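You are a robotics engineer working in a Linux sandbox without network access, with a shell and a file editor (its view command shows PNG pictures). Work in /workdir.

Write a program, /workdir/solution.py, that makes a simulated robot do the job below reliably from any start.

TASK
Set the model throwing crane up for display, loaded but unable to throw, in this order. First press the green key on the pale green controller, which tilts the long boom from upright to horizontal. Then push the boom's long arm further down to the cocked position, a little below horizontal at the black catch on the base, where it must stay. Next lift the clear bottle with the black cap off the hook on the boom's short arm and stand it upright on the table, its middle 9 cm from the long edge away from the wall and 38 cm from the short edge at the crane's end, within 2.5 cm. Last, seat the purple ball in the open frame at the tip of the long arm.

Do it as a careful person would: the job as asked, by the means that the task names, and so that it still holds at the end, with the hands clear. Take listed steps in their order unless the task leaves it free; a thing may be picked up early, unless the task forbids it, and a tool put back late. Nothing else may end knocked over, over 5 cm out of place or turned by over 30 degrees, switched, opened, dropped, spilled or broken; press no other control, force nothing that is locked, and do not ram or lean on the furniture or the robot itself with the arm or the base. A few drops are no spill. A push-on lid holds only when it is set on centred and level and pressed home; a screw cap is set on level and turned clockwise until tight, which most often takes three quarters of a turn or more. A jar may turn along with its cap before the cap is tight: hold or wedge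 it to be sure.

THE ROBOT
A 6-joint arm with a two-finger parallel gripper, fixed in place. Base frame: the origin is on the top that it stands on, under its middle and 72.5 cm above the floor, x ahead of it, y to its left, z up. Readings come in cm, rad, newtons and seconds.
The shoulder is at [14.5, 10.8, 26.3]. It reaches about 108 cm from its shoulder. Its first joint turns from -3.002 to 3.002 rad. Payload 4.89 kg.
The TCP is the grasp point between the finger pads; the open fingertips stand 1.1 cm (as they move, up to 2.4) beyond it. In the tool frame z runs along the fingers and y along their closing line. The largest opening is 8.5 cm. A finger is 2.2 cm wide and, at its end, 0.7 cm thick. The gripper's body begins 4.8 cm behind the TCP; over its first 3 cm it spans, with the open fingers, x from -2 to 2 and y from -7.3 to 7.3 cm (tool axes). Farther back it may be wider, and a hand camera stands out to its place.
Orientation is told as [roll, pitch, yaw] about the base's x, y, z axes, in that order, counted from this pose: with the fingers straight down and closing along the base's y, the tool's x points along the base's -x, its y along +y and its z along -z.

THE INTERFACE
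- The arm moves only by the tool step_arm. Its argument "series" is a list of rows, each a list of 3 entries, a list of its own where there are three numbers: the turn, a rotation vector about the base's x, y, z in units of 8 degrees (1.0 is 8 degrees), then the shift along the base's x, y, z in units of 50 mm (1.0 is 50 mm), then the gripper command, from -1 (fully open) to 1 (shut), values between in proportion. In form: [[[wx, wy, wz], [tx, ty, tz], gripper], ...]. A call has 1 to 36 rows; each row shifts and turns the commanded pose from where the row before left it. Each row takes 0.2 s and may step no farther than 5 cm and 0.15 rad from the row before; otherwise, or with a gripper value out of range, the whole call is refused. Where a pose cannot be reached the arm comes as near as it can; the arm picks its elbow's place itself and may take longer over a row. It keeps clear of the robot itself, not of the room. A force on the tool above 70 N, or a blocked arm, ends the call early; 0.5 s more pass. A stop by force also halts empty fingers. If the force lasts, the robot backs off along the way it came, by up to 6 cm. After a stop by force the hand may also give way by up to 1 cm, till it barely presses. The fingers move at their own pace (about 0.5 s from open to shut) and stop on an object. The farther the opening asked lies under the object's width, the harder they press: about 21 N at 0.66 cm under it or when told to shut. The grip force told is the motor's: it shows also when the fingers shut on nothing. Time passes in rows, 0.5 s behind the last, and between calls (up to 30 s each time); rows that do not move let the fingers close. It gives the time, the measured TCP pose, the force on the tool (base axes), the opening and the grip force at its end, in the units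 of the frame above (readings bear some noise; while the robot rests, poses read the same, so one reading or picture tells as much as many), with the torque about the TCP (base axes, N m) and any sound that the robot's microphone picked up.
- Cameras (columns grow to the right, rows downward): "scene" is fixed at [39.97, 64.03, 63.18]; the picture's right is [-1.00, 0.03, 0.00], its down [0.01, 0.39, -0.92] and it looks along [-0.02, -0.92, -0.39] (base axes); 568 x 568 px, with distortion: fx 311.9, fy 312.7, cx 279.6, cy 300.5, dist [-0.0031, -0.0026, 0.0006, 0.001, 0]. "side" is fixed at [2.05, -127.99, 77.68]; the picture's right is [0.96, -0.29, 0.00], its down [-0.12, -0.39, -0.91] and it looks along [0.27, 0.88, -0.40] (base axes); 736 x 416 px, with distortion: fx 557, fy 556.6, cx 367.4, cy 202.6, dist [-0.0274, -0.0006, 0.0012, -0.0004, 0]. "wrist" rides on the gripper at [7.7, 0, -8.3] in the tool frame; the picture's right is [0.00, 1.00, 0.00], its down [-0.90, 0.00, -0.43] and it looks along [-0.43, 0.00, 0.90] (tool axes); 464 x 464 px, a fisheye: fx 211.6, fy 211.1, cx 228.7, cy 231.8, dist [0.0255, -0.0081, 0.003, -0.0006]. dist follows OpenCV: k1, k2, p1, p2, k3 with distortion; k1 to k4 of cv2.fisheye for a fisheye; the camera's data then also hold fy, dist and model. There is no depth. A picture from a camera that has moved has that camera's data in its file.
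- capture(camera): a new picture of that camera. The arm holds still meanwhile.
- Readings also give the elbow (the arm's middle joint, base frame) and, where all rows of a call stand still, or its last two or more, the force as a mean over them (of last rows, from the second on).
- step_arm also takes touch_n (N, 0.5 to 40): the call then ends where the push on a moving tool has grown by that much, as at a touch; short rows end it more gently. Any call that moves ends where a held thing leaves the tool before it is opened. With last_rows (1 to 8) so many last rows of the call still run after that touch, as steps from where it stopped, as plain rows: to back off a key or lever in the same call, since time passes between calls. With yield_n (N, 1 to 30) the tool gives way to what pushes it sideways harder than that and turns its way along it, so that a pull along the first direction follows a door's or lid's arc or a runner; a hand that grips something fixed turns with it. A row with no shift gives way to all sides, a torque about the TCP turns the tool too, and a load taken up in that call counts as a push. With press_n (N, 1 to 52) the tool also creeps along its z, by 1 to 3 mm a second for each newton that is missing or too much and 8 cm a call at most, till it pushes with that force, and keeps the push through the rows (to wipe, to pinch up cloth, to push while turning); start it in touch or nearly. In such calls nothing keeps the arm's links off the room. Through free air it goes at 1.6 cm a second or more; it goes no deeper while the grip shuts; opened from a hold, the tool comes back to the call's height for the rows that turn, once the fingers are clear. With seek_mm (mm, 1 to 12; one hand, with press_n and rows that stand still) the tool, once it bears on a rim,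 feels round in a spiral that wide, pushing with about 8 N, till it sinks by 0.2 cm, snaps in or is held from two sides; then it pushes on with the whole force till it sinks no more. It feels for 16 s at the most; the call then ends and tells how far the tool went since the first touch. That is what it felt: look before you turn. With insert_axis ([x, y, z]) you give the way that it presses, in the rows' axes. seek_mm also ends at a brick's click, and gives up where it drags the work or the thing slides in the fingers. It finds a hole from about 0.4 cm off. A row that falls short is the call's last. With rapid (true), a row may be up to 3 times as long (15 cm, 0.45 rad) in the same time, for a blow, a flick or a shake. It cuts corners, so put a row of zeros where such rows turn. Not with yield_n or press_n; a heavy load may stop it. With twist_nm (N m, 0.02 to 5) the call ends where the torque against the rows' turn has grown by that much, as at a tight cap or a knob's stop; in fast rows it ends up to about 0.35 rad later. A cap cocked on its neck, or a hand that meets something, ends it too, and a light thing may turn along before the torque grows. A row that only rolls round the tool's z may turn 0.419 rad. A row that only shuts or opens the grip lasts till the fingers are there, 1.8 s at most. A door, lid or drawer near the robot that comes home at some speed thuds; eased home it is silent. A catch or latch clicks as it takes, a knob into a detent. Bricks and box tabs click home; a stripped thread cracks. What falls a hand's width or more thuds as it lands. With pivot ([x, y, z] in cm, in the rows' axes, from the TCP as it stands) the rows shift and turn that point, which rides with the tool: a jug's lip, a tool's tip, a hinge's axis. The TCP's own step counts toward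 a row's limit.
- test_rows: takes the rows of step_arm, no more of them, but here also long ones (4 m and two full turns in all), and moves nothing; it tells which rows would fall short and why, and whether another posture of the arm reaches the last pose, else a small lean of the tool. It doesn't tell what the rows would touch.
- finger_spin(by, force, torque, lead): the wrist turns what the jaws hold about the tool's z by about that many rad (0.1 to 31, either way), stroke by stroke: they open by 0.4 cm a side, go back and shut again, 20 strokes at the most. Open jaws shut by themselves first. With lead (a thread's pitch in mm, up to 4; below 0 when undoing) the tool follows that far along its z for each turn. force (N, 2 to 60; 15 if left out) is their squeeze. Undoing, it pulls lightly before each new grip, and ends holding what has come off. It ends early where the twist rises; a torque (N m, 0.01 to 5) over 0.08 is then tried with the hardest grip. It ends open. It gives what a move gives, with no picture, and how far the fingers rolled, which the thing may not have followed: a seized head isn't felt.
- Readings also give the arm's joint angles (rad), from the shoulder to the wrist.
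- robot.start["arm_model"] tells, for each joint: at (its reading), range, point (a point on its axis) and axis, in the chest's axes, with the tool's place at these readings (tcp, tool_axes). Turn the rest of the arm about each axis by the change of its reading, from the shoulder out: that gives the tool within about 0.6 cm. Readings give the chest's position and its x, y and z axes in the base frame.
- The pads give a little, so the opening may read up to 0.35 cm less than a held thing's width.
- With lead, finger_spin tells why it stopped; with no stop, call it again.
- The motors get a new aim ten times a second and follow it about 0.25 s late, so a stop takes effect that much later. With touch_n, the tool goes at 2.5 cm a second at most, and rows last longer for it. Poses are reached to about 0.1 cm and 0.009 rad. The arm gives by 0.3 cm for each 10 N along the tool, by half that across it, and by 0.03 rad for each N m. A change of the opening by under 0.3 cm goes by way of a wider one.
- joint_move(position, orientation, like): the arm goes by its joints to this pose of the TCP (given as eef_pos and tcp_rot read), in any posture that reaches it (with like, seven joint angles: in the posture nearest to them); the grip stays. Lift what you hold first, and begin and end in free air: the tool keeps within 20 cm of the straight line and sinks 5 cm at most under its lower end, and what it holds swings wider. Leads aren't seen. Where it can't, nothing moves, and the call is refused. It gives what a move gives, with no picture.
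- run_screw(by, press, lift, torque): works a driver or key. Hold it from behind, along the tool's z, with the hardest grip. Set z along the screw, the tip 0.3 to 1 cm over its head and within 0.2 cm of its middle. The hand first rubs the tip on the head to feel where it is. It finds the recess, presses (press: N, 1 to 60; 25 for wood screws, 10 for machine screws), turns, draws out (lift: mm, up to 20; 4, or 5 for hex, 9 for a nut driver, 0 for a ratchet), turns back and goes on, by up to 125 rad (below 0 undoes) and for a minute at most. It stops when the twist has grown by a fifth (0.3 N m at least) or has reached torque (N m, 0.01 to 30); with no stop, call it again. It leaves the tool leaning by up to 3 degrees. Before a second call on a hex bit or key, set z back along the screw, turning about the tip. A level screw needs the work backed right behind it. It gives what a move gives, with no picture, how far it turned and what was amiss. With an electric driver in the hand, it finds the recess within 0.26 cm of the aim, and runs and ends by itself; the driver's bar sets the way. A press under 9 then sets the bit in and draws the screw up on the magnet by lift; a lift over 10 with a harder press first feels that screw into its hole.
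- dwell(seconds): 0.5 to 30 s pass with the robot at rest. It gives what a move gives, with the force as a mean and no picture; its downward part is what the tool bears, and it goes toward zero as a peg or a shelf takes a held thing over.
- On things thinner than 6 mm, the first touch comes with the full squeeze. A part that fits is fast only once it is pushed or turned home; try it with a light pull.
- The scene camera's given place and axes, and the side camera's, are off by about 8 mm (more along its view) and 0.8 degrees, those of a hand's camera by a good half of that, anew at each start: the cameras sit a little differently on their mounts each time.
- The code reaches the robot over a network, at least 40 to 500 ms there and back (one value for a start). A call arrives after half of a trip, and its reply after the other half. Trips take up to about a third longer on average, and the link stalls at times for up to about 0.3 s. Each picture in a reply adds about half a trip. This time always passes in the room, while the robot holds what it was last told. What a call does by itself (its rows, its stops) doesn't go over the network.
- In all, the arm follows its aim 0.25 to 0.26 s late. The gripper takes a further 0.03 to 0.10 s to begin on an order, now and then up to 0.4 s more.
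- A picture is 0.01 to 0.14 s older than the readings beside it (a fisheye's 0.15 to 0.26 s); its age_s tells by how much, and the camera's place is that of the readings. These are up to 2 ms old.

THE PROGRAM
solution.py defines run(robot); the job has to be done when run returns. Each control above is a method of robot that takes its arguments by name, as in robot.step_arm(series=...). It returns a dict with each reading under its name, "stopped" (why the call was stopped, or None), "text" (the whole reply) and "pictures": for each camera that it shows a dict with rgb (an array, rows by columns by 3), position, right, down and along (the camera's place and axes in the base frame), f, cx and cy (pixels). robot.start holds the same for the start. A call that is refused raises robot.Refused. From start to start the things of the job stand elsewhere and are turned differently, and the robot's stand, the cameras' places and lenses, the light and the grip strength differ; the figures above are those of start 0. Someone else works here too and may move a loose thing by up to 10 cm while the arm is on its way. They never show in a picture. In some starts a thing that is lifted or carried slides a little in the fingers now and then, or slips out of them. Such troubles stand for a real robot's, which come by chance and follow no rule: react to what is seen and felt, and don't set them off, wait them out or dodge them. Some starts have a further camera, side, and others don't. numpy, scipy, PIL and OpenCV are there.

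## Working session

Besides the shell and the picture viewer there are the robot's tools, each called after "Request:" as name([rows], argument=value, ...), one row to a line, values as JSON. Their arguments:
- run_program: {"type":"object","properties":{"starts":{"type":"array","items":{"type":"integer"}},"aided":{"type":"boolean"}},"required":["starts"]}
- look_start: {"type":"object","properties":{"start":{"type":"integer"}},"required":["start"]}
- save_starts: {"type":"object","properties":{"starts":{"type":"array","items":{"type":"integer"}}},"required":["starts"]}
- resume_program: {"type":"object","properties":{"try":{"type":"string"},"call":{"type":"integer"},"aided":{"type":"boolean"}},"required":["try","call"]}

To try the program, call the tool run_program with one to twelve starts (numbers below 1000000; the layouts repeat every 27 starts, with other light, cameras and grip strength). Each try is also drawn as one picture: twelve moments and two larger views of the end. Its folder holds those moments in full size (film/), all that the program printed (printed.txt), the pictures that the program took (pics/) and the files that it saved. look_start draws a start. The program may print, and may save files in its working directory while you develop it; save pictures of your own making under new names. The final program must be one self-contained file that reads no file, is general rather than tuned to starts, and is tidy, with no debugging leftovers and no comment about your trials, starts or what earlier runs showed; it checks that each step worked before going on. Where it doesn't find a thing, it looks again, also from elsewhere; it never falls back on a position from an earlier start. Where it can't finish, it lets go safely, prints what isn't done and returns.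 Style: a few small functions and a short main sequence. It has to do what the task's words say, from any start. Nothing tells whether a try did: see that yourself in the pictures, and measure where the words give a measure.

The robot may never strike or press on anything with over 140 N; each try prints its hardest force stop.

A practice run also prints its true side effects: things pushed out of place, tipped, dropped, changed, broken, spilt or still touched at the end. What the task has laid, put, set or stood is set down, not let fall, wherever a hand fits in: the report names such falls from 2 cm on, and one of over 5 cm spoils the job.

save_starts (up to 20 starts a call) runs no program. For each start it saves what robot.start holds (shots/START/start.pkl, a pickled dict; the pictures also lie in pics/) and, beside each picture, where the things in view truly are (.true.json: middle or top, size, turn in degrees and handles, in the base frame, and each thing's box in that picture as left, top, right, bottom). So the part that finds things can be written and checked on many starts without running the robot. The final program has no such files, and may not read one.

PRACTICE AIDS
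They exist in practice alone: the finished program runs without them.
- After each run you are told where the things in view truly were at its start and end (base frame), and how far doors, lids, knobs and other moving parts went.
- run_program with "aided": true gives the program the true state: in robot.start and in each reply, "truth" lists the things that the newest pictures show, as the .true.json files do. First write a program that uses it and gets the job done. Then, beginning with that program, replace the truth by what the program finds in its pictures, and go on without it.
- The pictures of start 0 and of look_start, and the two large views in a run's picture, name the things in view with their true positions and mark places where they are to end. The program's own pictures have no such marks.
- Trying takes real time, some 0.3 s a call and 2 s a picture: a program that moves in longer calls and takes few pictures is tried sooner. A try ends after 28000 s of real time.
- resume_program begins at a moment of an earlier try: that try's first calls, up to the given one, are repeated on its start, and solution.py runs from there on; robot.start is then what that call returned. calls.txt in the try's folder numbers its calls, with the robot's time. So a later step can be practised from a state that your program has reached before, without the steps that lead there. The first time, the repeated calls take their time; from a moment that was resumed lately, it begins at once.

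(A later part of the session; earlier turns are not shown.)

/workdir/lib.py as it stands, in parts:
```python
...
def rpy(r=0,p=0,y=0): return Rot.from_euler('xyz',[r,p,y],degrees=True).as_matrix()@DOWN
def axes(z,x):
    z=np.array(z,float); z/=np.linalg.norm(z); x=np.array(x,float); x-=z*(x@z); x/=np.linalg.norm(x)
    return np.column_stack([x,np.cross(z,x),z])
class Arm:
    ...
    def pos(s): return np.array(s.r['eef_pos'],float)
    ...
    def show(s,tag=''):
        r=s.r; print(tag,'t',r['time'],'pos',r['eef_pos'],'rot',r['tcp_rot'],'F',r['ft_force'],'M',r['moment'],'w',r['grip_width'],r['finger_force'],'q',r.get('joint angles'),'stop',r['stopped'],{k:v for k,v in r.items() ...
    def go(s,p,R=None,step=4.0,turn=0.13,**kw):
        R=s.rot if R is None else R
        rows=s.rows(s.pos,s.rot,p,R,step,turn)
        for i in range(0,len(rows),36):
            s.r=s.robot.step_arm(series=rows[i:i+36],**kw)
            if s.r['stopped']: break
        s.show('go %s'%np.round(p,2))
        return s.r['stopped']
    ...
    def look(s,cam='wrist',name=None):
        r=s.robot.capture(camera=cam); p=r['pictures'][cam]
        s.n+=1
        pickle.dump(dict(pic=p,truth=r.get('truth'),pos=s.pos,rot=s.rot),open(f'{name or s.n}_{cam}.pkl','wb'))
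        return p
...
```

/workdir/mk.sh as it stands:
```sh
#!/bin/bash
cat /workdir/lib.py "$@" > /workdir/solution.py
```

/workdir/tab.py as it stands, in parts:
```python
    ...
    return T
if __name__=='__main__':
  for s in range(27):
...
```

```bash
cd /workdir; ls runs/003_start0 runs/003_start0/*/; cut -c1-330 runs/003_start0/printed.txt; cat runs/003_start0/calls.txt | cut -c1-200 | head -40
```

```text
runs/003_start0:
b1_wrist.pkl
b2_wrist.pkl
b3_wrist.pkl
c1_wrist.pkl
c2_wrist.pkl
c3_side.pkl
c3_wrist.pkl
calls.txt
d0_side.pkl
d1_side.pkl
d2_side.pkl
d3_side.pkl
e1_wrist.pkl
film
film.png
over_wrist.pkl
pics
printed.txt
solution.py

runs/003_start0/film/:
00_0s.png
01_8s.png
02_8s.png
03_14s.png
04_14s.png
05_20s.png
06_20s.png
07_28s.png
08_28s.png
09_33s.png
10_33s.png
11_38s.png

runs/003_start0/pics/:
000_scene.json
000_scene.png
000_side.json
000_side.png
000_wrist.json
000_wrist.png
002_wrist.json
002_wrist.png
006_wrist.json
006_wrist.png
008_wrist.json
008_wrist.png
010_wrist.json
010_wrist.png
015_wrist.json
015_wrist.png
017_wrist.json
017_wrist.png
021_wrist.json
021_wrist.png
022_side.json
022_side.png
025_side.json
025_side.png
028_side.json
028_side.png
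030_side.json
030_side.png
033_side.json
033_side.png
036_wrist.json
036_wrist.png
go [ 50 -10  45] t 1.9 pos [50.01, -10.22, 45.02] rot [0.0, 0.0, 0.0] F [-0.3, 0.5, 0.0] M [-0.05, 0.02, 0.02] w 8.53 0.1 q [-0.531, -0.141, 0.0, 1.691, 1.55, 1.571, -0.529] stop None {} []
time: 1.9
eef_pos: [50.01, -10.22, 45.02]
tcp_rot: [0.0, 0.0, 0.0]
ft_force: [-0.3, 0.5, 0.0]
moment: [-0.05, 0.02, 0.02]
grip_width: 8.53
finger_force: 0.1
joint angles: [-0.531, -0.141, 0.0, 1.691, 1.55, 1.571, -0.529]
elbow: [1.23, 3.62, 68.44]
joints allow a turn about the tool's z of: [3.491, -2.443]
chest position: [0.0, 0.0, 26.3]
chest axes: [[1.0, 0.0, 0.0], [0.0, 1.0, 0.0], [0.0, 0.0, 1.0]]
['stopped', 'text', 'time', 'eef_pos', 'tcp_rot', 'ft_force', 'moment', 'grip_width', 'finger_force', 'joint angles', 'elbow', "joints allow a turn about the tool's z of", 'chest position', 'chest axes', 'truth', 'pictures']
go [72  0 30] t 4.2 pos [72.32, 0.14, 29.97] rot [-0.787, 0.0, -0.007] F [0.0, 0.2, -0.2] M [-0.01, -0.01, 0.01] w 8.53 0.1 q [0.058, 0.525, 0.0, 1.449, 1.909, 2.356, 0.093] stop None {} []
go [ 76 -10  12] t 7.9 pos [75.03, -8.65, 14.37] rot [-0.471, 1.168, 1.017] F [0.4, 0.3, 0.3] M [-0.01, 0.02, 0.01] w 8.53 0.2 q [0.009, 0.901, 0.0, 1.48, 2.227, 2.78, -1.216] stop None {} []
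go [ 78 -17   0] t 8.8 pos [75.04, -8.74, 14.17] rot [-0.463, 1.18, 1.024] F [0.9, -0.3, 0.4] M [0.03, -0.04, -0.02] w 8.53 0.0 q [0.009, 0.908, 0.0, 1.475, 2.218, 2.789, -1.215] stop None {} []
go [ 78 -18  -3] t 9.7 pos [75.04, -8.74, 14.19] rot [-0.463, 1.18, 1.024] F [-1.4, 0.2, 0.2] M [0.0, -0.01, -0.01] w 8.53 0.0 q [0.009, 0.908, 0.0, 1.475, 2.218, 2.789, -1.215] stop None {} []
go [76 -8 12] t 10.5 pos [75.04, -8.74, 14.18] rot [-0.463, 1.18, 1.024] F [0.3, -0.7, -0.6] M [0.0, 0.01, 0.04] w 8.53 0.0 q [0.009, 0.908, 0.0, 1.475, 2.218, 2.789, -1.215] stop None {} []
go [65  0 30] t 13.9 pos [64.99, -0.06, 29.84] rot [-0.007, 0.0, 0.002] F [-0.3, -0.1, 0.3] M [0.01, -0.01, 0.0] w 8.53 0.0 q [-0.227, 0.251, 0.0, 1.669, 1.922, 1.576, -0.229] stop None {} []
go [ 40 -10  25] t 16.0 pos [39.79, -10.01, 25.16] rot [0.002, 0.002, -0.005] F [-1.0, 0.4, 0.5] M [0.02, 0.0, -0.04] w 8.53 0.1 q [-0.677, -0.295, 0.0, 2.332, 2.033, 1.571, -0.672] stop None {} []
go [ 35 -12  12] t 18.3 pos [35.06, -12.01, 11.86] rot [-0.002, -0.002, 0.004] F [0.1, -0.9, 0.1] M [0.02, 0.02, 0.0] w 8.53 0.0 q [-0.833, -0.079, 0.0, 2.634, 2.557, 1.569, -0.836] stop None {} []
grip t 20.3 pos [35.05, -12.0, 11.85] rot [-0.002, -0.002, 0.004] F [-0.1, 0.4, 0.1] M [-0.06, -0.02, 0.01] w 0.02 15.6 q [-0.833, -0.079, 0.0, 2.634, 2.557, 1.569, -0.836] stop None {} []
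go [ 31.7 -12.3   9. ] t 21.3 pos [31.89, -12.2, 9.0] rot [0.002, -0.004, -0.005] F [0.0, 0.5, 0.0] M [-0.01, 0.02, 0.02] w 0.02 15.5 q [-0.932, -0.028, 0.0, 2.738, 2.71, 1.567, -0.927] stop None {} []
go [ 31.7 -12.3   3. ] t 23.9 pos [31.79, -12.37, 6.96] rot [0.0, -0.002, -0.005] F [0.1, -1.0, 1.2] M [-0.03, 0.02, -0.02] w 0.02 10.8 q [-0.937, 0.089, 0.0, 2.758, 2.848, 1.569, -0.932] stop stopped in row 9: the force on the tool changed by as much as was asked; the commanded pose now lies on the row's line, as far along as t
time: 23.9
eef_pos: [31.79, -12.37, 6.96]
tcp_rot: [0.0, -0.002, -0.005]
ft_force: [0.1, -1.0, 1.2]
moment: [-0.03, 0.02, -0.02]
grip_width: 0.02
finger_force: 10.8
joint angles: [-0.937, 0.089, 0.0, 2.758, 2.848, 1.569, -0.932]
elbow: [8.75, -2.47, 68.57]
joints allow a turn about the tool's z of: [3.84, -2.094]
chest position: [0.0, 0.0, 26.3]
chest axes: [[1.0, 0.0, 0.0], [0.0, 1.0, 0.0], [0.0, 0.0, 1.0]]
heard: click, click
stopped in row 9: the force on the tool changed by as much as was asked; the commanded pose now lies on the row's line, as far along as the tool got
go [ 31.79 -12.37  10.96] t 24.9 pos [31.78, -12.2, 10.94] rot [0.0, 0.005, 0.003] F [0.0, -0.8, -1.3] M [0.02, -0.02, -0.01] w 0.02 15.1 q [-0.927, -0.126, 0.0, 2.712, 2.583, 1.576, -0.932] stop None {} []
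time: 24.9
eef_pos: [31.78, -12.2, 10.94]
tcp_rot: [0.0, 0.005, 0.003]
ft_force: [0.0, -0.8, -1.3]
moment: [0.02, -0.02, -0.01]
grip_width: 0.02
finger_force: 15.1
joint angles: [-0.927, -0.126, 0.0, 2.712, 2.583, 1.576, -0.932]
elbow: [3.44, 4.59, 68.65]
joints allow a turn about the tool's z of: [3.84, -2.094]
chest position: [0.0, 0.0, 26.3]
chest axes: [[1.0, 0.0, 0.0], [0.0, 1.0, 0.0], [0.0, 0.0, 1.0]]
time: 27.6
eef_pos: [31.79, -12.2, 10.91]
tcp_rot: [0.0, 0.007, 0.003]
ft_force: [0.1, -0.4, -0.3]
mean force: [-0.08, -0.03, 0.15]
moment: [0.03, -0.01, 0.0]
grip_width: 0.02
finger_force: 15.4
joint angles: [-0.927, -0.124, 0.0, 2.712, 2.583, 1.576, -0.93]
elbow: [3.62, 4.34, 68.34]
chest position: [0.0, 0.0, 26.3]
chest axes: [[1.0, 0.0, 0.0], [0.0, 1.0, 0.0], [0.0, 0.0, 1.0]]
[{'name': 'level key', 'centre': [31.7, -12.3, 4.5], 'handles': [[31.7, -12.3, 4.7]], 'moves': 'slides', 'axis': [0.0, 0.0, -1.0], 'now': -0.0, 'shut_open': [0.0, 0.2]}, {'name': 'long boom', 'centre': [48.6, -28.9, 18.3], 'handles': [[39.4, -28.9, 18.4]], 'moves': 'turns', 'axis': [0.0, -1.0, 0.0], 'pivot': [59.4, -28.9, 18.1],
time: 30.3
eef_pos: [31.79, -12.2, 10.91]
tcp_rot: [0.0, 0.007, 0.003]
ft_force: [-0.9, 0.0, 0.3]
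mean force: [0.08, 0.04, -0.01]
moment: [0.0, -0.03, -0.01]
grip_width: 0.02
finger_force: 15.6
joint angles: [-0.927, -0.124, 0.0, 2.712, 2.583, 1.576, -0.93]
elbow: [3.62, 4.34, 68.34]
chest position: [0.0, 0.0, 26.3]
chest axes: [[1.0, 0.0, 0.0], [0.0, 1.0, 0.0], [0.0, 0.0, 1.0]]
[{'name': 'level key', 'centre': [31.7, -12.3, 4.5], 'handles': [[31.7, -12.3, 4.7]], 'moves': 'slides', 'axis': [0.0, 0.0, -1.0], 'now': -0.0, 'shut_open': [0.0, 0.2]}, {'name': 'long boom', 'centre': [48.6, -28.9, 18.3], 'handles': [[39.4, -28.9, 18.4]], 'moves': 'turns', 'axis': [0.0, -1.0, 0.0], 'pivot': [59.4, -28.9, 18.1],
time: 32.9
eef_pos: [31.79, -12.2, 10.91]
tcp_rot: [0.0, 0.007, 0.003]
ft_force: [-0.2, 0.3, -0.5]
mean force: [-0.03, 0.03, -0.17]
moment: [0.0, 0.01, 0.01]
grip_width: 0.02
finger_force: 15.5
joint angles: [-0.927, -0.124, 0.0, 2.712, 2.583, 1.576, -0.93]
elbow: [3.62, 4.34, 68.34]
chest position: [0.0, 0.0, 26.3]
chest axes: [[1.0, 0.0, 0.0], [0.0, 1.0, 0.0], [0.0, 0.0, 1.0]]
[{'name': 'level key', 'centre': [31.7, -12.3, 4.5], 'handles': [[31.7, -12.3, 4.7]], 'moves': 'slides', 'axis': [0.0, 0.0, -1.0], 'now': -0.0, 'shut_open': [0.0, 0.2]}, {'name': 'long boom', 'centre': [48.6, -28.9, 18.3], 'handles': [[39.4, -28.9, 18.4]], 'moves': 'turns', 'axis': [0.0, -1.0, 0.0], 'pivot': [59.4, -28.9, 18.1],
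time: 35.6
eef_pos: [31.79, -12.2, 10.91]
tcp_rot: [0.0, 0.007, 0.003]
ft_force: [0.0, 0.1, 0.4]
mean force: [0.05, -0.13, 0.0]
moment: [0.0, 0.0, 0.02]
grip_width: 0.02
finger_force: 15.4
joint angles: [-0.927, -0.124, 0.0, 2.712, 2.583, 1.576, -0.93]
elbow: [3.62, 4.34, 68.34]
chest position: [0.0, 0.0, 26.3]
chest axes: [[1.0, 0.0, 0.0], [0.0, 1.0, 0.0], [0.0, 0.0, 1.0]]
[{'name': 'level key', 'centre': [31.7, -12.3, 4.5], 'handles': [[31.7, -12.3, 4.7]], 'moves': 'slides', 'axis': [0.0, 0.0, -1.0], 'now': -0.0, 'shut_open': [0.0, 0.2]}, {'name': 'long boom', 'centre': [48.6, -28.9, 18.3], 'handles': [[39.4, -28.9, 18.4]], 'moves': 'turns', 'axis': [0.0, -1.0, 0.0], 'pivot': [59.4, -28.9, 18.1],
go [ 40 -12  35] t 37.7 pos [40.08, -12.04, 34.98] rot [0.002, -0.002, 0.004] F [0.8, 0.4, 0.0] M [0.02, 0.03, 0.0] w 0.02 15.8 q [-0.721, -0.361, 0.0, 2.108, 1.747, 1.569, -0.726] stop None {} []
1 1.9 s step_arm
2 2.0 s capture
3 4.2 s step_arm
4 7.9 s step_arm
5 8.0 s capture
6 8.8 s step_arm
7 8.9 s capture
8 9.7 s step_arm
9 9.7 s capture
10 10.5 s step_arm
11 13.9 s step_arm
12 16.0 s step_arm
13 16.1 s capture
14 18.3 s step_arm
15 18.3 s capture
16 20.3 s step_arm
17 21.3 s step_arm
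18 21.4 s capture
19 21.5 s capture
20 23.9 s step_arm
21 24.9 s step_arm
22 25.0 s capture
23 27.6 s dwell
24 27.6 s capture
25 30.3 s dwell
26 30.3 s capture
27 32.9 s dwell
28 33.0 s capture
29 35.6 s dwell
30 37.7 s step_arm
31 37.8 s capture
```

View /workdir/runs/003_start0/film.png

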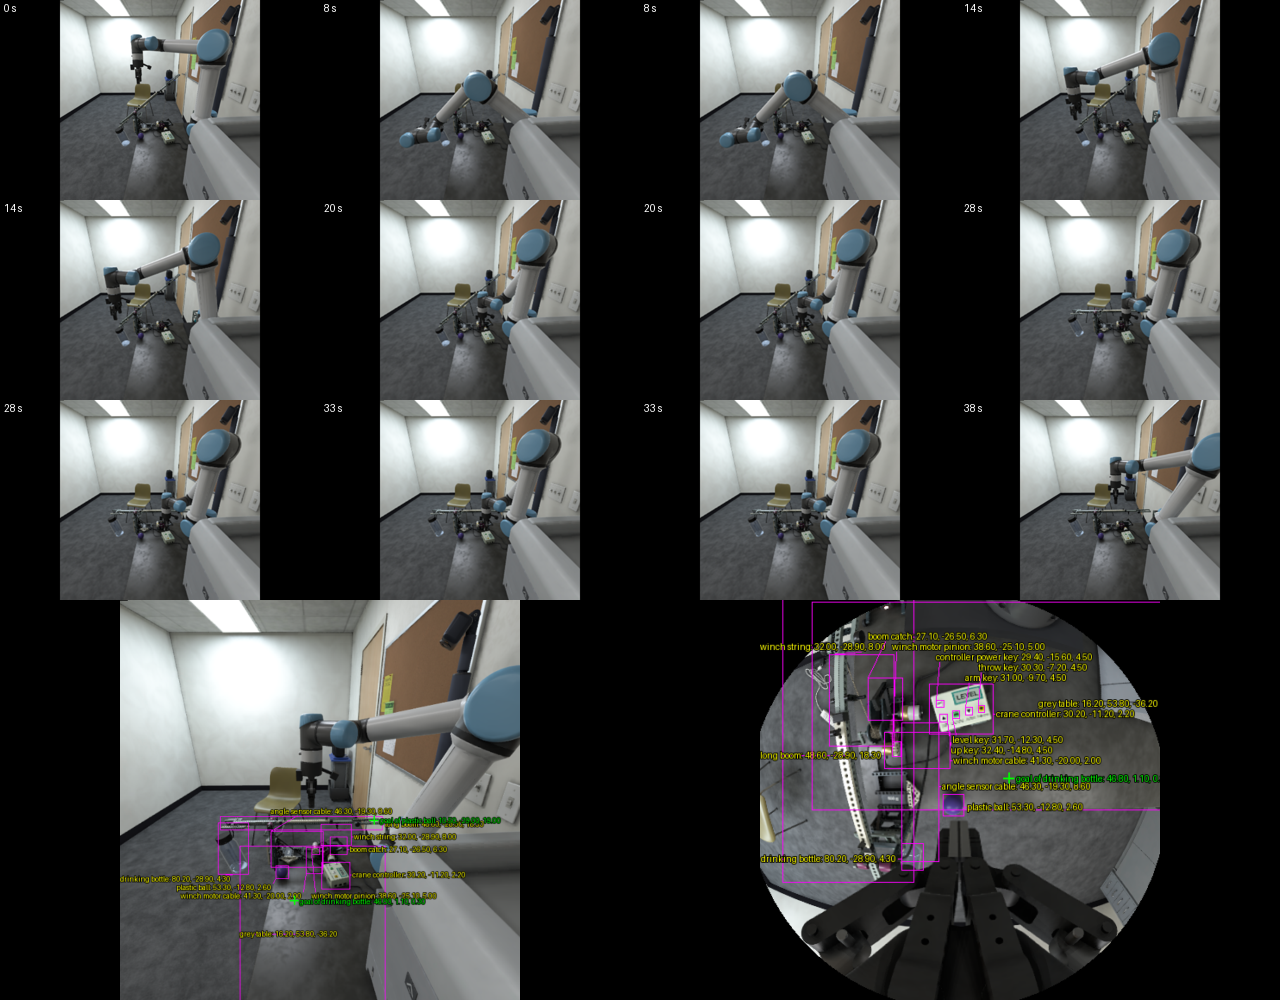

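```bash
cd /workdir; cat > vw.py <<'E'
import sys,pickle,cv2,numpy as np
def load(f):
    if f.endswith('.png'): return cv2.imread(f)
    return cv2.cvtColor(pickle.load(open(f,'rb'))['pic']['rgb'],cv2.COLOR_RGB2BGR)
def sheet(fs,out,scale=2,cols=2,gamma=0.8):
    ims=[]
    for f in fs:
        box=None
        if ':' in f: f,b=f.split(':'); box=list(map(int,b.split(',')))
        im=load(f)
        if box: im=im[box[1]:box[3],box[0]:box[2]]
        im=(255*(im/255.)**gamma).astype(np.uint8)
        im=cv2.resize(im,None,fx=scale,fy=scale,interpolation=cv2.INTER_CUBIC if scale>=1 else cv2.INTER_AREA)
        cv2.putText(im,'/'.join(f.split('/')[-2:])[:40],(3,14),0,0.45,(0,255,255),1); ims.append(im)
    h=max(i.shape[0] for i in ims); w=max(i.shape[1] for i in ims)
    ims=[cv2.copyMakeBorder(i,0,h-i.shape[0],0,w-i.shape[1],0) for i in ims]
    while len(ims)%cols: ims.append(ims[0]*0)
    cv2.imwrite(out,np.vstack([np.hstack(ims[i:i+cols]) for i in range(0,len(ims),cols)]))
if __name__=='__main__':
    sheet(sys.argv[4:],sys.argv[1],float(sys.argv[2]),int(sys.argv[3]))
E
R=runs/003_start0; python3 vw.py v/a.png 1.7 2 $R/b1_wrist.pkl $R/c1_wrist.pkl $R/c2_wrist.pkl $R/e1_wrist.pkl
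```

```text
(no output)
```

View /workdir/v/a.png

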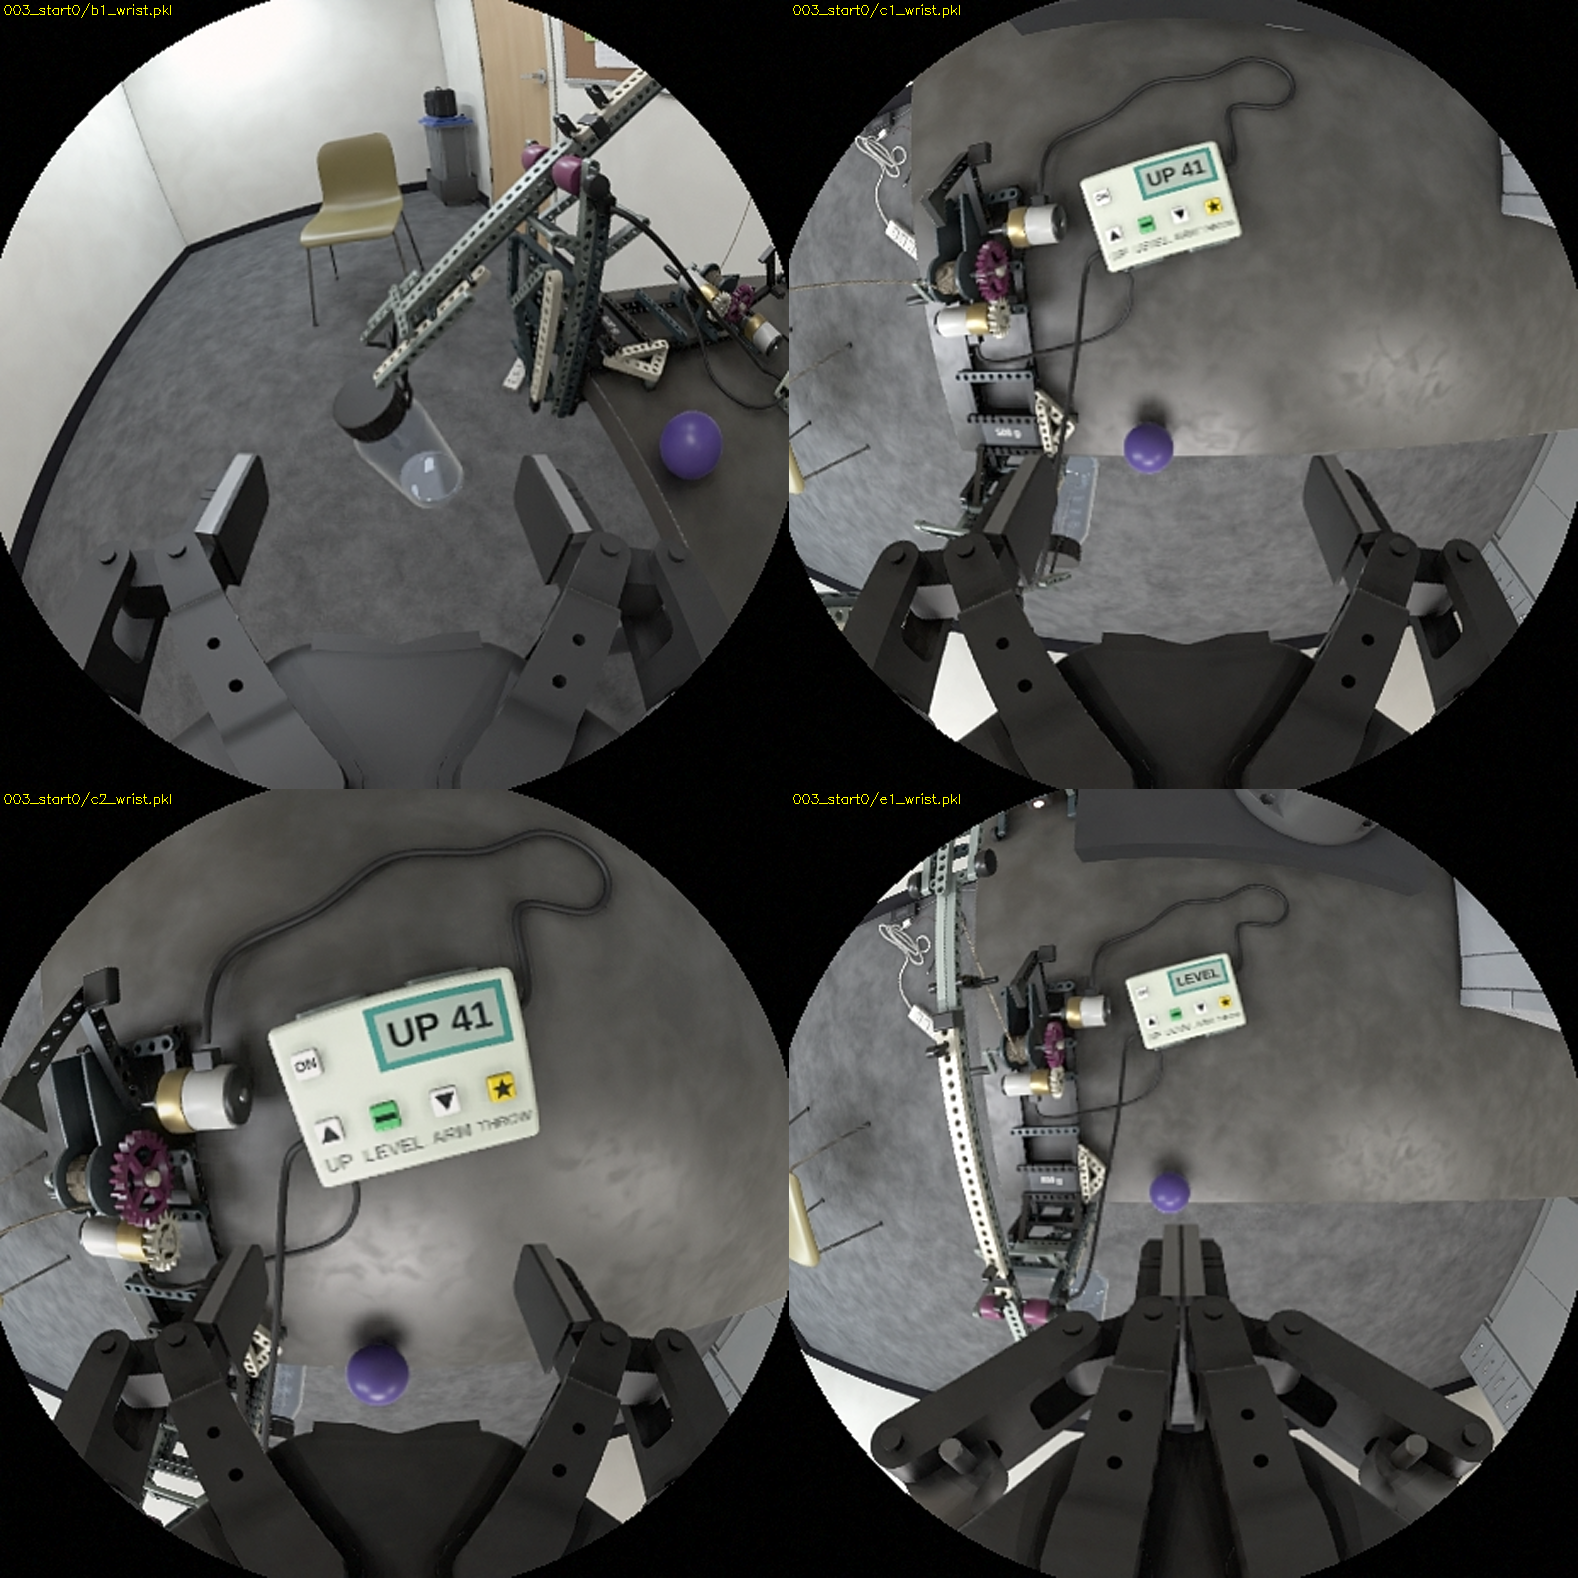

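```bash
cd /workdir; cat > kin.py <<'E'
import pickle,numpy as np
from scipy.spatial.transform import Rotation as Rot
from scipy.optimize import least_squares
from lib import *
M=pickle.load(open('/workdir/shots/0/start.pkl','rb'))['arm_model']
IDX=[0,1,3,4,5,6]
AT=np.array(M['at'])[IDX]; P=np.array(M['point'])[IDX]+[0,0,26.3]; A=np.array(M['axis'])[IDX]; A/=np.linalg.norm(A,axis=1)[:,None]
RG=np.array(M['range'])[IDX]
def fk(q,pts=False):
    R=np.eye(3); t=np.zeros(3); out=[]
    for i in range(6):
        out.append(R@P[i]+t)
        Ri=Rot.from_rotvec(A[i]*(q[i]-AT[i])).as_matrix()
        t=R@(P[i]-Ri@P[i])+t; R=R@Ri
    p=R@(np.array(M['tcp'])+[0,0,26.3])+t; Rt=R@np.array(M['tool_axes']).T
    return (p,Rt,np.array(out)) if pts else (p,Rt)
def ik(p,R,q0=None):
    q0=AT if q0 is None else q0
    def f(q):
        a,b=fk(q); return np.r_[a-p,20*Rot.from_matrix(b@R.T).as_rotvec()]
    r=least_squares(f,q0); return r.x,np.abs(r.fun).max()
def path(ps,q=None,n=8):
    q=AT if q is None else q
    for p,R in ps:
        p0,R0=fk(q); w=Rot.from_matrix(R@R0.T).as_rotvec(); qs=[]
        for t in np.linspace(0,1,n)[1:]:
            q,e=ik(p0+t*(np.array(p)-p0),Rot.from_rotvec(w*t).as_matrix()@R0,q); qs.append(q)
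        _,_,pts=fk(q,True)
        print(np.round(p,1),'q',np.round(q,2),'e %.2f'%e,'margin %.2f'%min((np.array(qs)-RG[:,0]).min(),(RG[:,1]-np.array(qs)).min()),'elb',np.round(pts[2]),'w1',np.round(pts[3]),'w2',np.round(pts[4]),'w3',np.round(pts[5]))
    return q
def aim(head,dip,roll=0):
    h,d=np.radians([head,dip]); z=[np.cos(h)*np.cos(d),np.sin(h)*np.cos(d),-np.sin(d)]
    R=axes(z,[np.cos(h)*np.sin(d),np.sin(h)*np.sin(d),np.cos(d)])
    return R@Rot.from_euler('z',roll,degrees=True).as_matrix()
if __name__=='__main__':
    print(fk([-0.937,0.089,2.758,2.848,1.569,-0.932]))
    for head in(-30,-45,-60,-75,-90):
      for dip in (0,20,40):
        print(head,dip); path([([70,-10,30],rpy()),([82,-29,16],aim(head,dip)),([47,1,20],aim(head,dip))])
E
python3 kin.py 2>&1 | grep -v '^\[ 70'
cat > e2.py <<'E'
def tr(a,*names):
    for t in a.r.get('truth') or []:
        if t['name'] in names: print('   ',{k:v for k,v in t.items() if k in('name','centre','now','top','tilt','yaw','foot_top_z')})
def run(robot):
    a=Arm(robot); a.grip=1
    a.go([37.5,-28.9,32],rpy())
    a.look(name='a1')
    a.go([37.5,-28.9,24],rpy())
    a.look(name='a2')
    a.go([37.5,-28.9,19],rpy(),step=0.3,touch_n=1.5)
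    for i in range(16):
        a.go([37.5,-28.9,a.pos[2]-0.5],rpy(),step=0.25,touch_n=12)
        a.r=robot.dwell(seconds=0.5); print(a.r['mean force'],[l for l in a.r['text'].split('\n') if 'heard' in l]); tr(a,'long boom','boom catch')
        if a.r['mean force'][2]>14: break
    a.go([37.5,-28.9,30],rpy(),step=0.5)
    a.look(name='a3'); a.look('side',name='a3')
    a.r=robot.dwell(seconds=0.5); tr(a,'long boom','boom catch','drinking bottle','boom ball frame')
E
sed -i "s/,{k:v for k,v in r.items() if 'sound' in k or 'heard' in k},list(r.get('pictures') or \[\]))/,[l for l in r['text'].split('\\\\n') if 'heard' in l or 'short' in l])/; s/'stop',r\['stopped'\]/'stop',(r['stopped'] or '')[:70]/" lib.py; grep -n "def show" -A1 lib.py; ./mk.sh e2.py
```

```text
(array([ 31.7517717 , -12.33623657,   6.92356878]), array([[-9.99985607e-01,  5.02878382e-03,  2.07519248e-03],
       [ 5.02951756e-03,  9.99987701e-01,  3.48507065e-04],
       [-2.07350437e-03,  3.58939266e-04, -9.99997791e-01]]))
-30 0
[ 82 -29  16] q [-0.53  1.2   1.51  4.28  1.56 -3.14] e 0.00 margin -0.09 elb [ 41. -20.  42.] w1 [ 55. -28.   6.] w2 [ 61. -17.   6.] w3 [ 70. -22.  16.]
[47  1 20] q [-0.01  1.13  2.51  5.21  2.08 -3.14] e 0.00 margin -0.44 elb [44.  0. 45.] w1 [26.  0. 10.] w2 [26. 13. 10.] w3 [35.  8. 20.]
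-30 20
[ 82 -29  16] q [-0.53  0.99  1.66  3.87  1.56 -3.14] e 0.00 margin -0.09 elb [ 37. -17.  49.] w1 [ 53. -27.  15.] w2 [ 59. -16.  15.] w3 [ 70. -22.  21.]
[47  1 20] q [-0.05  0.81  2.7   4.68  2.01 -2.97] e 0.00 margin -0.08 elb [37. -1. 56.] w1 [23. -0. 19.] w2 [24. 13. 19.] w3 [35.  8. 25.]
-30 40
[ 82 -29  16] q [-0.53  0.83  1.66  3.36  1.56 -3.15] e 0.00 margin -0.09 elb [ 33. -15.  55.] w1 [ 54. -27.  24.] w2 [ 60. -16.  24.] w3 [ 73. -24.  25.]
[47  1 20] q [-0.13  0.29  2.74  3.85  1.87 -2.88] e 0.00 margin -0.08 elb [18. -1. 67.] w1 [23. -1. 28.] w2 [24. 11. 28.] w3 [38.  6. 29.]
-45 0
[ 82 -29  16] q [-0.42  1.23  1.42  4.22  1.93 -3.14] e 0.00 margin -0.09 elb [ 43. -16.  41.] w1 [ 60. -23.   6.] w2 [ 65. -12.   6.] w3 [ 72. -19.  16.]
[47  1 20] q [ 0.19  1.04  2.36  4.96  2.54 -3.14] e 0.00 margin -0.20 elb [42.  7. 48.] w1 [32.  6. 10.] w2 [30. 18. 10.] w3 [37. 11. 20.]
-45 20
[ 82 -29  16] q [-0.43  1.02  1.59  3.81  1.9  -3.02] e 0.00 margin 0.04 elb [ 39. -15.  49.] w1 [ 57. -23.  15.] w2 [ 63. -11.  15.] w3 [ 73. -20.  21.]
[47  1 20] q [ 0.14  0.71  2.58  4.32  2.42 -2.71] e 0.00 margin 0.05 elb [33.  5. 58.] w1 [28.  4. 20.] w2 [26. 16. 20.] w3 [38. 10. 25.]
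-45 40
[ 82 -29  16] q [-0.46  0.85  1.6   3.3   1.82 -2.93] e 0.00 margin 0.13 elb [ 35. -13.  54.] w1 [ 57. -24.  24.] w2 [ 63. -13.  24.] w3 [ 74. -21.  25.]
[47  1 20] q [ 0.03  0.27  2.64  3.59  2.16 -2.55] e 0.00 margin 0.15 elb [17.  1. 67.] w1 [26.  1. 29.] w2 [26. 14. 29.] w3 [39.  9. 29.]
-60 0
[ 82 -29  16] q [-0.33  1.28  1.25  4.11  2.28 -3.14] e 0.00 margin -0.09 elb [ 45. -13.  38.] w1 [ 66. -20.   6.] w2 [70. -8.  6.] w3 [ 75. -17.  16.]
[47  1 20] q [ 0.27  1.    2.19  4.77  2.89 -3.14] e 0.00 margin -0.09 elb [40. 10. 49.] w1 [38. 10. 10.] w2 [35. 22. 10.] w3 [40. 13. 20.]
-60 20
[ 82 -29  16] q [-0.35  1.06  1.47  3.65  2.22 -2.86] e 0.00 margin 0.19 elb [ 41. -12.  47.] w1 [ 62. -20.  15.] w2 [67. -8. 15.] w3 [ 75. -17.  21.]
[47  1 20] q [ 0.23  0.61  2.5   3.77  2.69 -2.29] e 0.00 margin 0.21 elb [29.  6. 61.] w1 [31.  7. 22.] w2 [28. 19. 22.] w3 [40. 13. 25.]
-60 40
[ 82 -29  16] q [-0.39  0.88  1.52  3.15  2.06 -2.68] e 0.00 margin 0.37 elb [ 37. -12.  53.] w1 [ 61. -22.  25.] w2 [ 66. -10.  25.] w3 [ 77. -20.  25.]
[47  1 20] q [ 0.11  0.23  2.53  3.21  2.35 -2.17] e 0.00 margin 0.34 elb [16.  2. 68.] w1 [30.  3. 31.] w2 [29. 16. 31.] w3 [42. 10. 29.]
-75 0
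[ 82 -29  16] q [-0.27  1.38  1.01  3.95  2.61 -3.14] e 0.00 margin -0.09 elb [ 46. -11.  34.] w1 [ 72. -18.   6.] w2 [76. -6.  6.] w3 [ 78. -15.  16.]
[47  1 20] q [ 0.29  1.01  2.02  4.6   3.17 -3.14] e 0.00 margin -0.20 elb [40. 11. 49.] w1 [44. 12. 10.] w2 [41. 24. 10.] w3 [43. 15. 20.]
-75 20
[ 82 -29  16] q [-0.29  1.1   1.33  3.39  2.5  -2.64] e 0.00 margin 0.42 elb [ 42. -10.  46.] w1 [ 67. -18.  16.] w2 [71. -5. 16.] w3 [ 79. -16.  21.]
[47  1 20] q [ 0.25  0.42  2.4   2.83  2.79 -1.59] e 0.00 margin 0.17 elb [22.  5. 65.] w1 [35.  8. 28.] w2 [31. 20. 28.] w3 [44. 14. 25.]
-75 40
[ 82 -29  16] q [-0.34  0.91  1.4   2.91  2.25 -2.39] e 0.00 margin 0.66 elb [ 38. -11.  52.] w1 [ 65. -20.  26.] w2 [69. -8. 26.] w3 [ 79. -18.  25.]
[47  1 20] q [ 0.15  0.21  2.4   2.74  2.44 -1.75] e 0.00 margin 0.46 elb [14.  2. 68.] w1 [34.  5. 34.] w2 [32. 17. 34.] w3 [44. 12. 29.]
-90 0
[ 82 -29  16] q [-0.24  1.53  0.63  3.74  2.9  -3.14] e 0.00 margin -0.09 elb [47. -9. 28.] w1 [ 79. -17.   6.] w2 [82. -5.  6.] w3 [ 82. -15.  16.]
[47  1 20] q [ 0.27  1.04  1.86  4.46  3.41 -3.14] e 0.00 margin -0.44 elb [41. 10. 48.] w1 [50. 13. 10.] w2 [47. 25. 10.] w3 [47. 15. 20.]
-90 20
[ 82 -29  16] q [-0.26  1.11  1.21  2.93  2.71 -2.23] e 0.00 margin 0.26 elb [43. -9. 45.] w1 [ 71. -16.  19.] w2 [74. -4. 19.] w3 [ 82. -16.  21.]
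[47  1 20] q [ 0.24  0.36  2.18  1.97  2.72 -0.95] e 0.00 margin 0.18 elb [20.  4. 66.] w1 [42.  9. 34.] w2 [39. 22. 34.] w3 [47. 14. 25.]
-90 40
[ 82 -29  16] q [-0.31  0.95  1.25  2.55  2.39 -2.04] e 0.00 margin 0.58 elb [ 39. -10.  51.] w1 [ 69. -20.  28.] w2 [73. -8. 28.] w3 [ 82. -18.  25.]
[47  1 20] q [ 0.15  0.21  2.25  2.29  2.43 -1.35] e 0.00 margin 0.52 elb [15.  2. 68.] w1 [39.  6. 37.] w2 [37. 18. 37.] w3 [47. 12. 29.]
19:    def show(s,tag=''):
20-        r=s.r; print(tag,'t',r['time'],'pos',r['eef_pos'],'rot',r['tcp_rot'],'F',r['ft_force'],'M',r['moment'],'w',r['grip_width'],r['finger_force'],'q',r.get('joint angles'),'stop',(r['stopped'] or '')[:70],[l for l in r['text'].split('\n') if 'heard' in l or 'short' in l])
```

Request:
resume_program(try="003_start0", call=30, aided=true)

```text
start 0: the program ran to its end; ended at 88 s after 41 calls; force stops 0; side effects: none; picture: runs/004_start0/film.png
truly, at the start (base frame, cm): level key middle [31.7, -12.3, 4.5], slid to -0.0 (shut 0.0, open 0.2); long boom middle [51.3, -28.9, 25.2], turned to -0.0 degrees (shut 0.0, open 54.0); drinking bottle middle [75.2, -28.9, -8.6], turned 90.0 degrees; grey table middle [16.2, 53.8, -36.2], turned 90.0 degrees; plastic ball middle [53.3, -12.8, 2.6], turned 174.0 degrees; boom ball frame top [22.8, -29.0, 50.4], turned -180.0 degrees; winch string middle [32.5, -29.0, 22.1]; angle sensor cable middle [46.3, -19.3, 8.6]
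truly, at the end (base frame, cm): level key middle [31.7, -12.3, 4.5], slid to -0.0 (shut 0.0, open 0.2); long boom middle [48.9, -28.9, 15.7], turned to 53.9 degrees (shut 0.0, open 54.0); drinking bottle middle [79.7, -28.9, 9.0], turned 90.0 degrees; grey table middle [16.2, 53.8, -36.2], turned 90.0 degrees; plastic ball middle [53.3, -12.8, 2.6], turned 174.0 degrees; boom ball frame top [11.7, -29.0, 7.6], turned -180.0 degrees; angle sensor cable middle [46.3, -19.3, 8.6]; winch crank middle [34.8, -29.1, 4.9], turned to 706.4 degrees (shut 0.0, open 360.0); winch motor pinion middle [38.6, -25.1, 5.0], turned to 1059.6 degrees (shut 0.0, open 360.0); winch string middle [31.9, -28.8, 4.9]; boom catch middle [27.1, -26.5, 6.2], turned to -0.0 degrees (shut 0.0, open 20.0); up key middle [32.4, -14.8, 4.5], slid to -0.0 (shut 0.0, open 0.2); winch motor cable middle [41.3, -20.0, 2.0]; controller power key middle [29.4, -15.6, 4.5], slid to -0.0 (shut 0.0, open 0.2); model crane middle [44.7, -26.6, 5.4], turned 90.0 degrees; arm key middle [31.0, -9.7, 4.5], slid to -0.0 (shut 0.0, open 0.2)
truly, parts that move: level key slides from 0 (shut) to 2 (open) mm: -0 at the start, -0 to 1.7 on the way, -0 at the end; long boom turns from 0 (shut) to 54 (open) degrees: -0 at the start, -0 to 59 on the way, 53.9 at the end; winch motor pinion turns from 0 (shut) to 360 (open) degrees: 0 at the start, 0 to 1059.6 on the way, 1059.6 at the end; up key slides from 0 (shut) to 2 (open) mm: -0 at the start, -0 to -0 on the way, -0 at the end; arm key slides from 0 (shut) to 2 (open) mm: -0 at the start, -0 to -0 on the way, -0 at the end; throw key slides from 0 (shut) to 2 (open) mm: -0 at the start, -0 to -0 on the way, -0 at the end; controller power key slides from 0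 (shut) to 2 (open) mm: -0 at the start, -0 to -0 on the way, -0 at the end; boom catch turns from 0 (shut) to 20 (open) degrees: -0 at the start, -0 to 9.3 on the way, -0 at the end
[27.1, -26.5, 6.2], 'now': -0.0}
go [ 37.5  -28.9   15.52] t 69.8 pos [37.47, -28.84, 15.63] rot [0.0, 0.0, -0.002] F [-1.0, -0.9, 1.4] M [-0.06, 0.03, -0.01] w 0.0 10.7 q [-1.061, 0.093, 0.0, 2.304, 2.396, 1.571, -1.059] stop  []
[-0.92, -0.87, 1.65] []
    {'name': 'long boom', 'centre': [49.0, -28.9, 15.2], 'now': 57.0}
    {'name': 'boom catch', 'centre': [27.1, -26.5, 6.2], 'now': -0.0}
go [ 37.5  -28.9   15.13] t 72.0 pos [37.51, -28.92, 15.03] rot [0.0, 0.0, 0.0] F [1.1, -0.3, 1.7] M [-0.01, -0.04, 0.01] w 0.0 11.2 q [-1.061, 0.108, 0.0, 2.307, 2.416, 1.571, -1.061] stop  []
[0.3, -0.07, 2.0] []
    {'name': 'long boom', 'centre': [49.1, -28.9, 14.9], 'now': 58.5}
    {'name': 'boom catch', 'centre': [27.1, -26.5, 6.2], 'now': -0.0}
go [ 37.5  -28.9   14.53] t 74.2 pos [37.55, -28.92, 14.83] rot [-0.002, 0.004, 0.007] F [-0.9, -0.5, 8.0] M [-0.02, 0.0, -0.04] w 0.0 10.9 q [-1.059, 0.113, 0.0, 2.307, 2.423, 1.574, -1.065] stop  []
[-0.59, -1.07, 8.39] []
    {'name': 'long boom', 'centre': [49.2, -28.9, 14.8], 'now': 59.0}
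    {'name': 'boom catch', 'centre': [27.1, -26.5, 6.2], 'now': -0.0}
go [ 37.5  -28.9   14.33] t 76.5 pos [37.55, -28.96, 14.84] rot [0.005, 0.002, -0.002] F [-0.7, -0.8, 2.6] M [0.01, -0.04, -0.05] w 0.0 10.8 q [-1.061, 0.115, 0.0, 2.304, 2.412, 1.571, -1.061] stop stopped in row 3: the force on the tool changed by as much as was aske []
[0.06, -0.36, 1.89] []
    {'name': 'long boom', 'centre': [49.1, -28.9, 14.8], 'now': 58.9}
    {'name': 'boom catch', 'centre': [27.1, -26.5, 6.2], 'now': -0.0}
go [ 37.5  -28.9   14.36] t 79.0 pos [37.53, -28.93, 14.83] rot [0.0, -0.002, 0.0] F [-1.6, 0.5, 1.7] M [-0.02, -0.02, 0.04] w 0.0 11.0 q [-1.063, 0.112, 0.0, 2.309, 2.423, 1.569, -1.063] stop stopped in row 3: the force on the tool changed by as much as was aske []
[-1.02, 0.83, 1.41] []
    {'name': 'long boom', 'centre': [49.1, -28.9, 14.8], 'now': 58.9}
    {'name': 'boom catch', 'centre': [27.1, -26.5, 6.2], 'now': -0.0}
go [ 37.5 -28.9  30. ] t 86.9 pos [37.44, -29.01, 30.05] rot [0.0, -0.003, 0.0] F [0.0, 1.0, 0.1] M [0.0, 0.0, -0.02] w 0.0 15.9 q [-1.065, -0.141, 0.0, 2.082, 1.943, 1.569, -1.065] stop  []
    {'name': 'long boom', 'centre': [48.9, -28.9, 15.7], 'now': 53.9}
    {'name': 'drinking bottle', 'centre': [79.7, -28.9, 9.0], 'yaw': 90.0, 'tilt': 17, 'foot_top_z': [-4.8, 22.8]}
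    {'name': 'boom ball frame', 'top': [11.7, -29.0, 7.6], 'yaw': -180.0}
    {'name': 'boom catch', 'centre': [27.1, -26.5, 6.2], 'now': -0.0}
```

```bash
cd /workdir; R=runs/004_start0; grep -v "boom catch" $R/printed.txt | sed 's/rot \[[^]]*\]//; s/q \[[^]]*\]//; s/M \[[^]]*\]//' | cut -c1-150 | head -42; tail -5 $R/calls.txt; python3 vw.py v/a.png 1.6 2 $R/a1_wrist.pkl $R/a3_wrist.pkl; python3 vw.py v/b.png 3 1 $R/a3_side.pkl:150,190,600,400
```

```text
go [ 37.5 -28.9  32. ] t 40.0 pos [37.38, -29.02, 31.87]  F [-0.7, 0.1, 0.0]  w 0.0 15.6  stop  []
go [ 37.5 -28.9  24. ] t 41.1 pos [37.64, -28.72, 24.21]  F [0.4, 0.3, 1.1]  w 0.0 15.9  stop  []
go [ 37.5 -28.9  19. ] t 44.0 pos [37.52, -28.99, 21.6]  F [-1.0, -0.5, -0.1]  w 0.0 16.3  stop stopped in row 11: the force on the tool changed by as
go [ 37.5 -28.9  21.1] t 45.2 pos [37.45, -28.86, 21.14]  F [-0.8, -0.9, 1.9]  w 0.0 11.1  stop  []
[-0.23, -0.05, 1.84] []
    {'name': 'long boom', 'centre': [48.6, -28.9, 17.9], 'now': 42.1}
go [ 37.5 -28.9  20.6] t 47.4 pos [37.52, -28.84, 20.53]  F [-1.6, -1.0, 2.3]  w 0.0 10.5  stop  []
[-1.27, -0.19, 1.98] []
    {'name': 'long boom', 'centre': [48.7, -28.9, 17.6], 'now': 43.8}
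go [ 37.5  -28.9   20.04] t 49.6 pos [37.46, -28.87, 20.04]  F [0.8, 0.2, 2.0]  w 0.0 11.3  stop  []
[1.0, -0.2, 1.84] []
    {'name': 'long boom', 'centre': [48.7, -28.9, 17.4], 'now': 45.1}
go [ 37.5  -28.9   19.55] t 51.9 pos [37.54, -28.86, 19.6]  F [0.5, 0.9, 1.7]  w 0.0 11.0  stop  []
[0.11, 0.53, 1.81] []
    {'name': 'long boom', 'centre': [48.7, -28.9, 17.1], 'now': 46.4}
go [ 37.5  -28.9   19.11] t 54.1 pos [37.47, -28.94, 19.13]  F [0.5, 1.4, 1.8]  w 0.0 11.5  stop  []
[-0.11, -0.15, 1.92] []
    {'name': 'long boom', 'centre': [48.7, -28.9, 16.9], 'now': 47.8}
go [ 37.5  -28.9   18.58] t 56.3 pos [37.51, -28.94, 18.56]  F [0.1, -0.2, 1.5]  w 0.0 11.0  stop  []
[0.46, 0.28, 2.06] []
    {'name': 'long boom', 'centre': [48.7, -28.9, 16.6], 'now': 49.2}
go [ 37.5  -28.9   18.08] t 58.6 pos [37.54, -28.83, 18.08]  F [0.2, -0.3, 2.0]  w 0.0 11.3  stop  []
[-0.23, -0.03, 2.18] []
    {'name': 'long boom', 'centre': [48.8, -28.9, 16.4], 'now': 50.6}
go [ 37.5  -28.9   17.57] t 60.8 pos [37.53, -28.89, 17.62]  F [0.4, 1.6, 1.7]  w 0.0 10.8  stop  []
[-0.21, 1.11, 1.96] []
    {'name': 'long boom', 'centre': [48.8, -28.9, 16.1], 'now': 51.8}
go [ 37.5  -28.9   17.13] t 63.0 pos [37.6, -28.91, 17.13]  F [-0.2, -0.6, 1.9]  w 0.0 11.5  stop  []
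[-0.37, -0.24, 2.09] []
    {'name': 'long boom', 'centre': [48.9, -28.9, 15.9], 'now': 53.1}
go [ 37.5  -28.9   16.64] t 65.3 pos [37.38, -28.91, 16.52]  F [-0.2, -0.2, 1.3]  w 0.0 10.7  stop  []
[0.31, -0.52, 1.95] []
    {'name': 'long boom', 'centre': [48.9, -28.9, 15.6], 'now': 54.6}
go [ 37.5  -28.9   16.02] t 67.5 pos [37.54, -28.92, 15.97]  F [-2.0, 0.3, 1.6]  w 0.0 11.7  stop  []
[-0.68, 0.06, 1.79] []
    {'name': 'long boom', 'centre': [49.0, -28.9, 15.4], 'now': 56.0}
go [ 37.5  -28.9   15.52] t 69.8 pos [37.47, -28.84, 15.63]  F [-1.0, -0.9, 1.4]  w 0.0 10.7  stop  []
[-0.92, -0.87, 1.65] []
    {'name': 'long boom', 'centre': [49.0, -28.9, 15.2], 'now': 57.0}
go [ 37.5  -28.9   15.13] t 72.0 pos [37.51, -28.92, 15.03]  F [1.1, -0.3, 1.7]  w 0.0 11.2  stop  []
[0.3, -0.07, 2.0] []
    {'name': 'long boom', 'centre': [49.1, -28.9, 14.9], 'now': 58.5}
67 80.1 s dwell
68 86.9 s step_arm
69 86.9 s capture
70 87.0 s capture
71 88.2 s dwell
```

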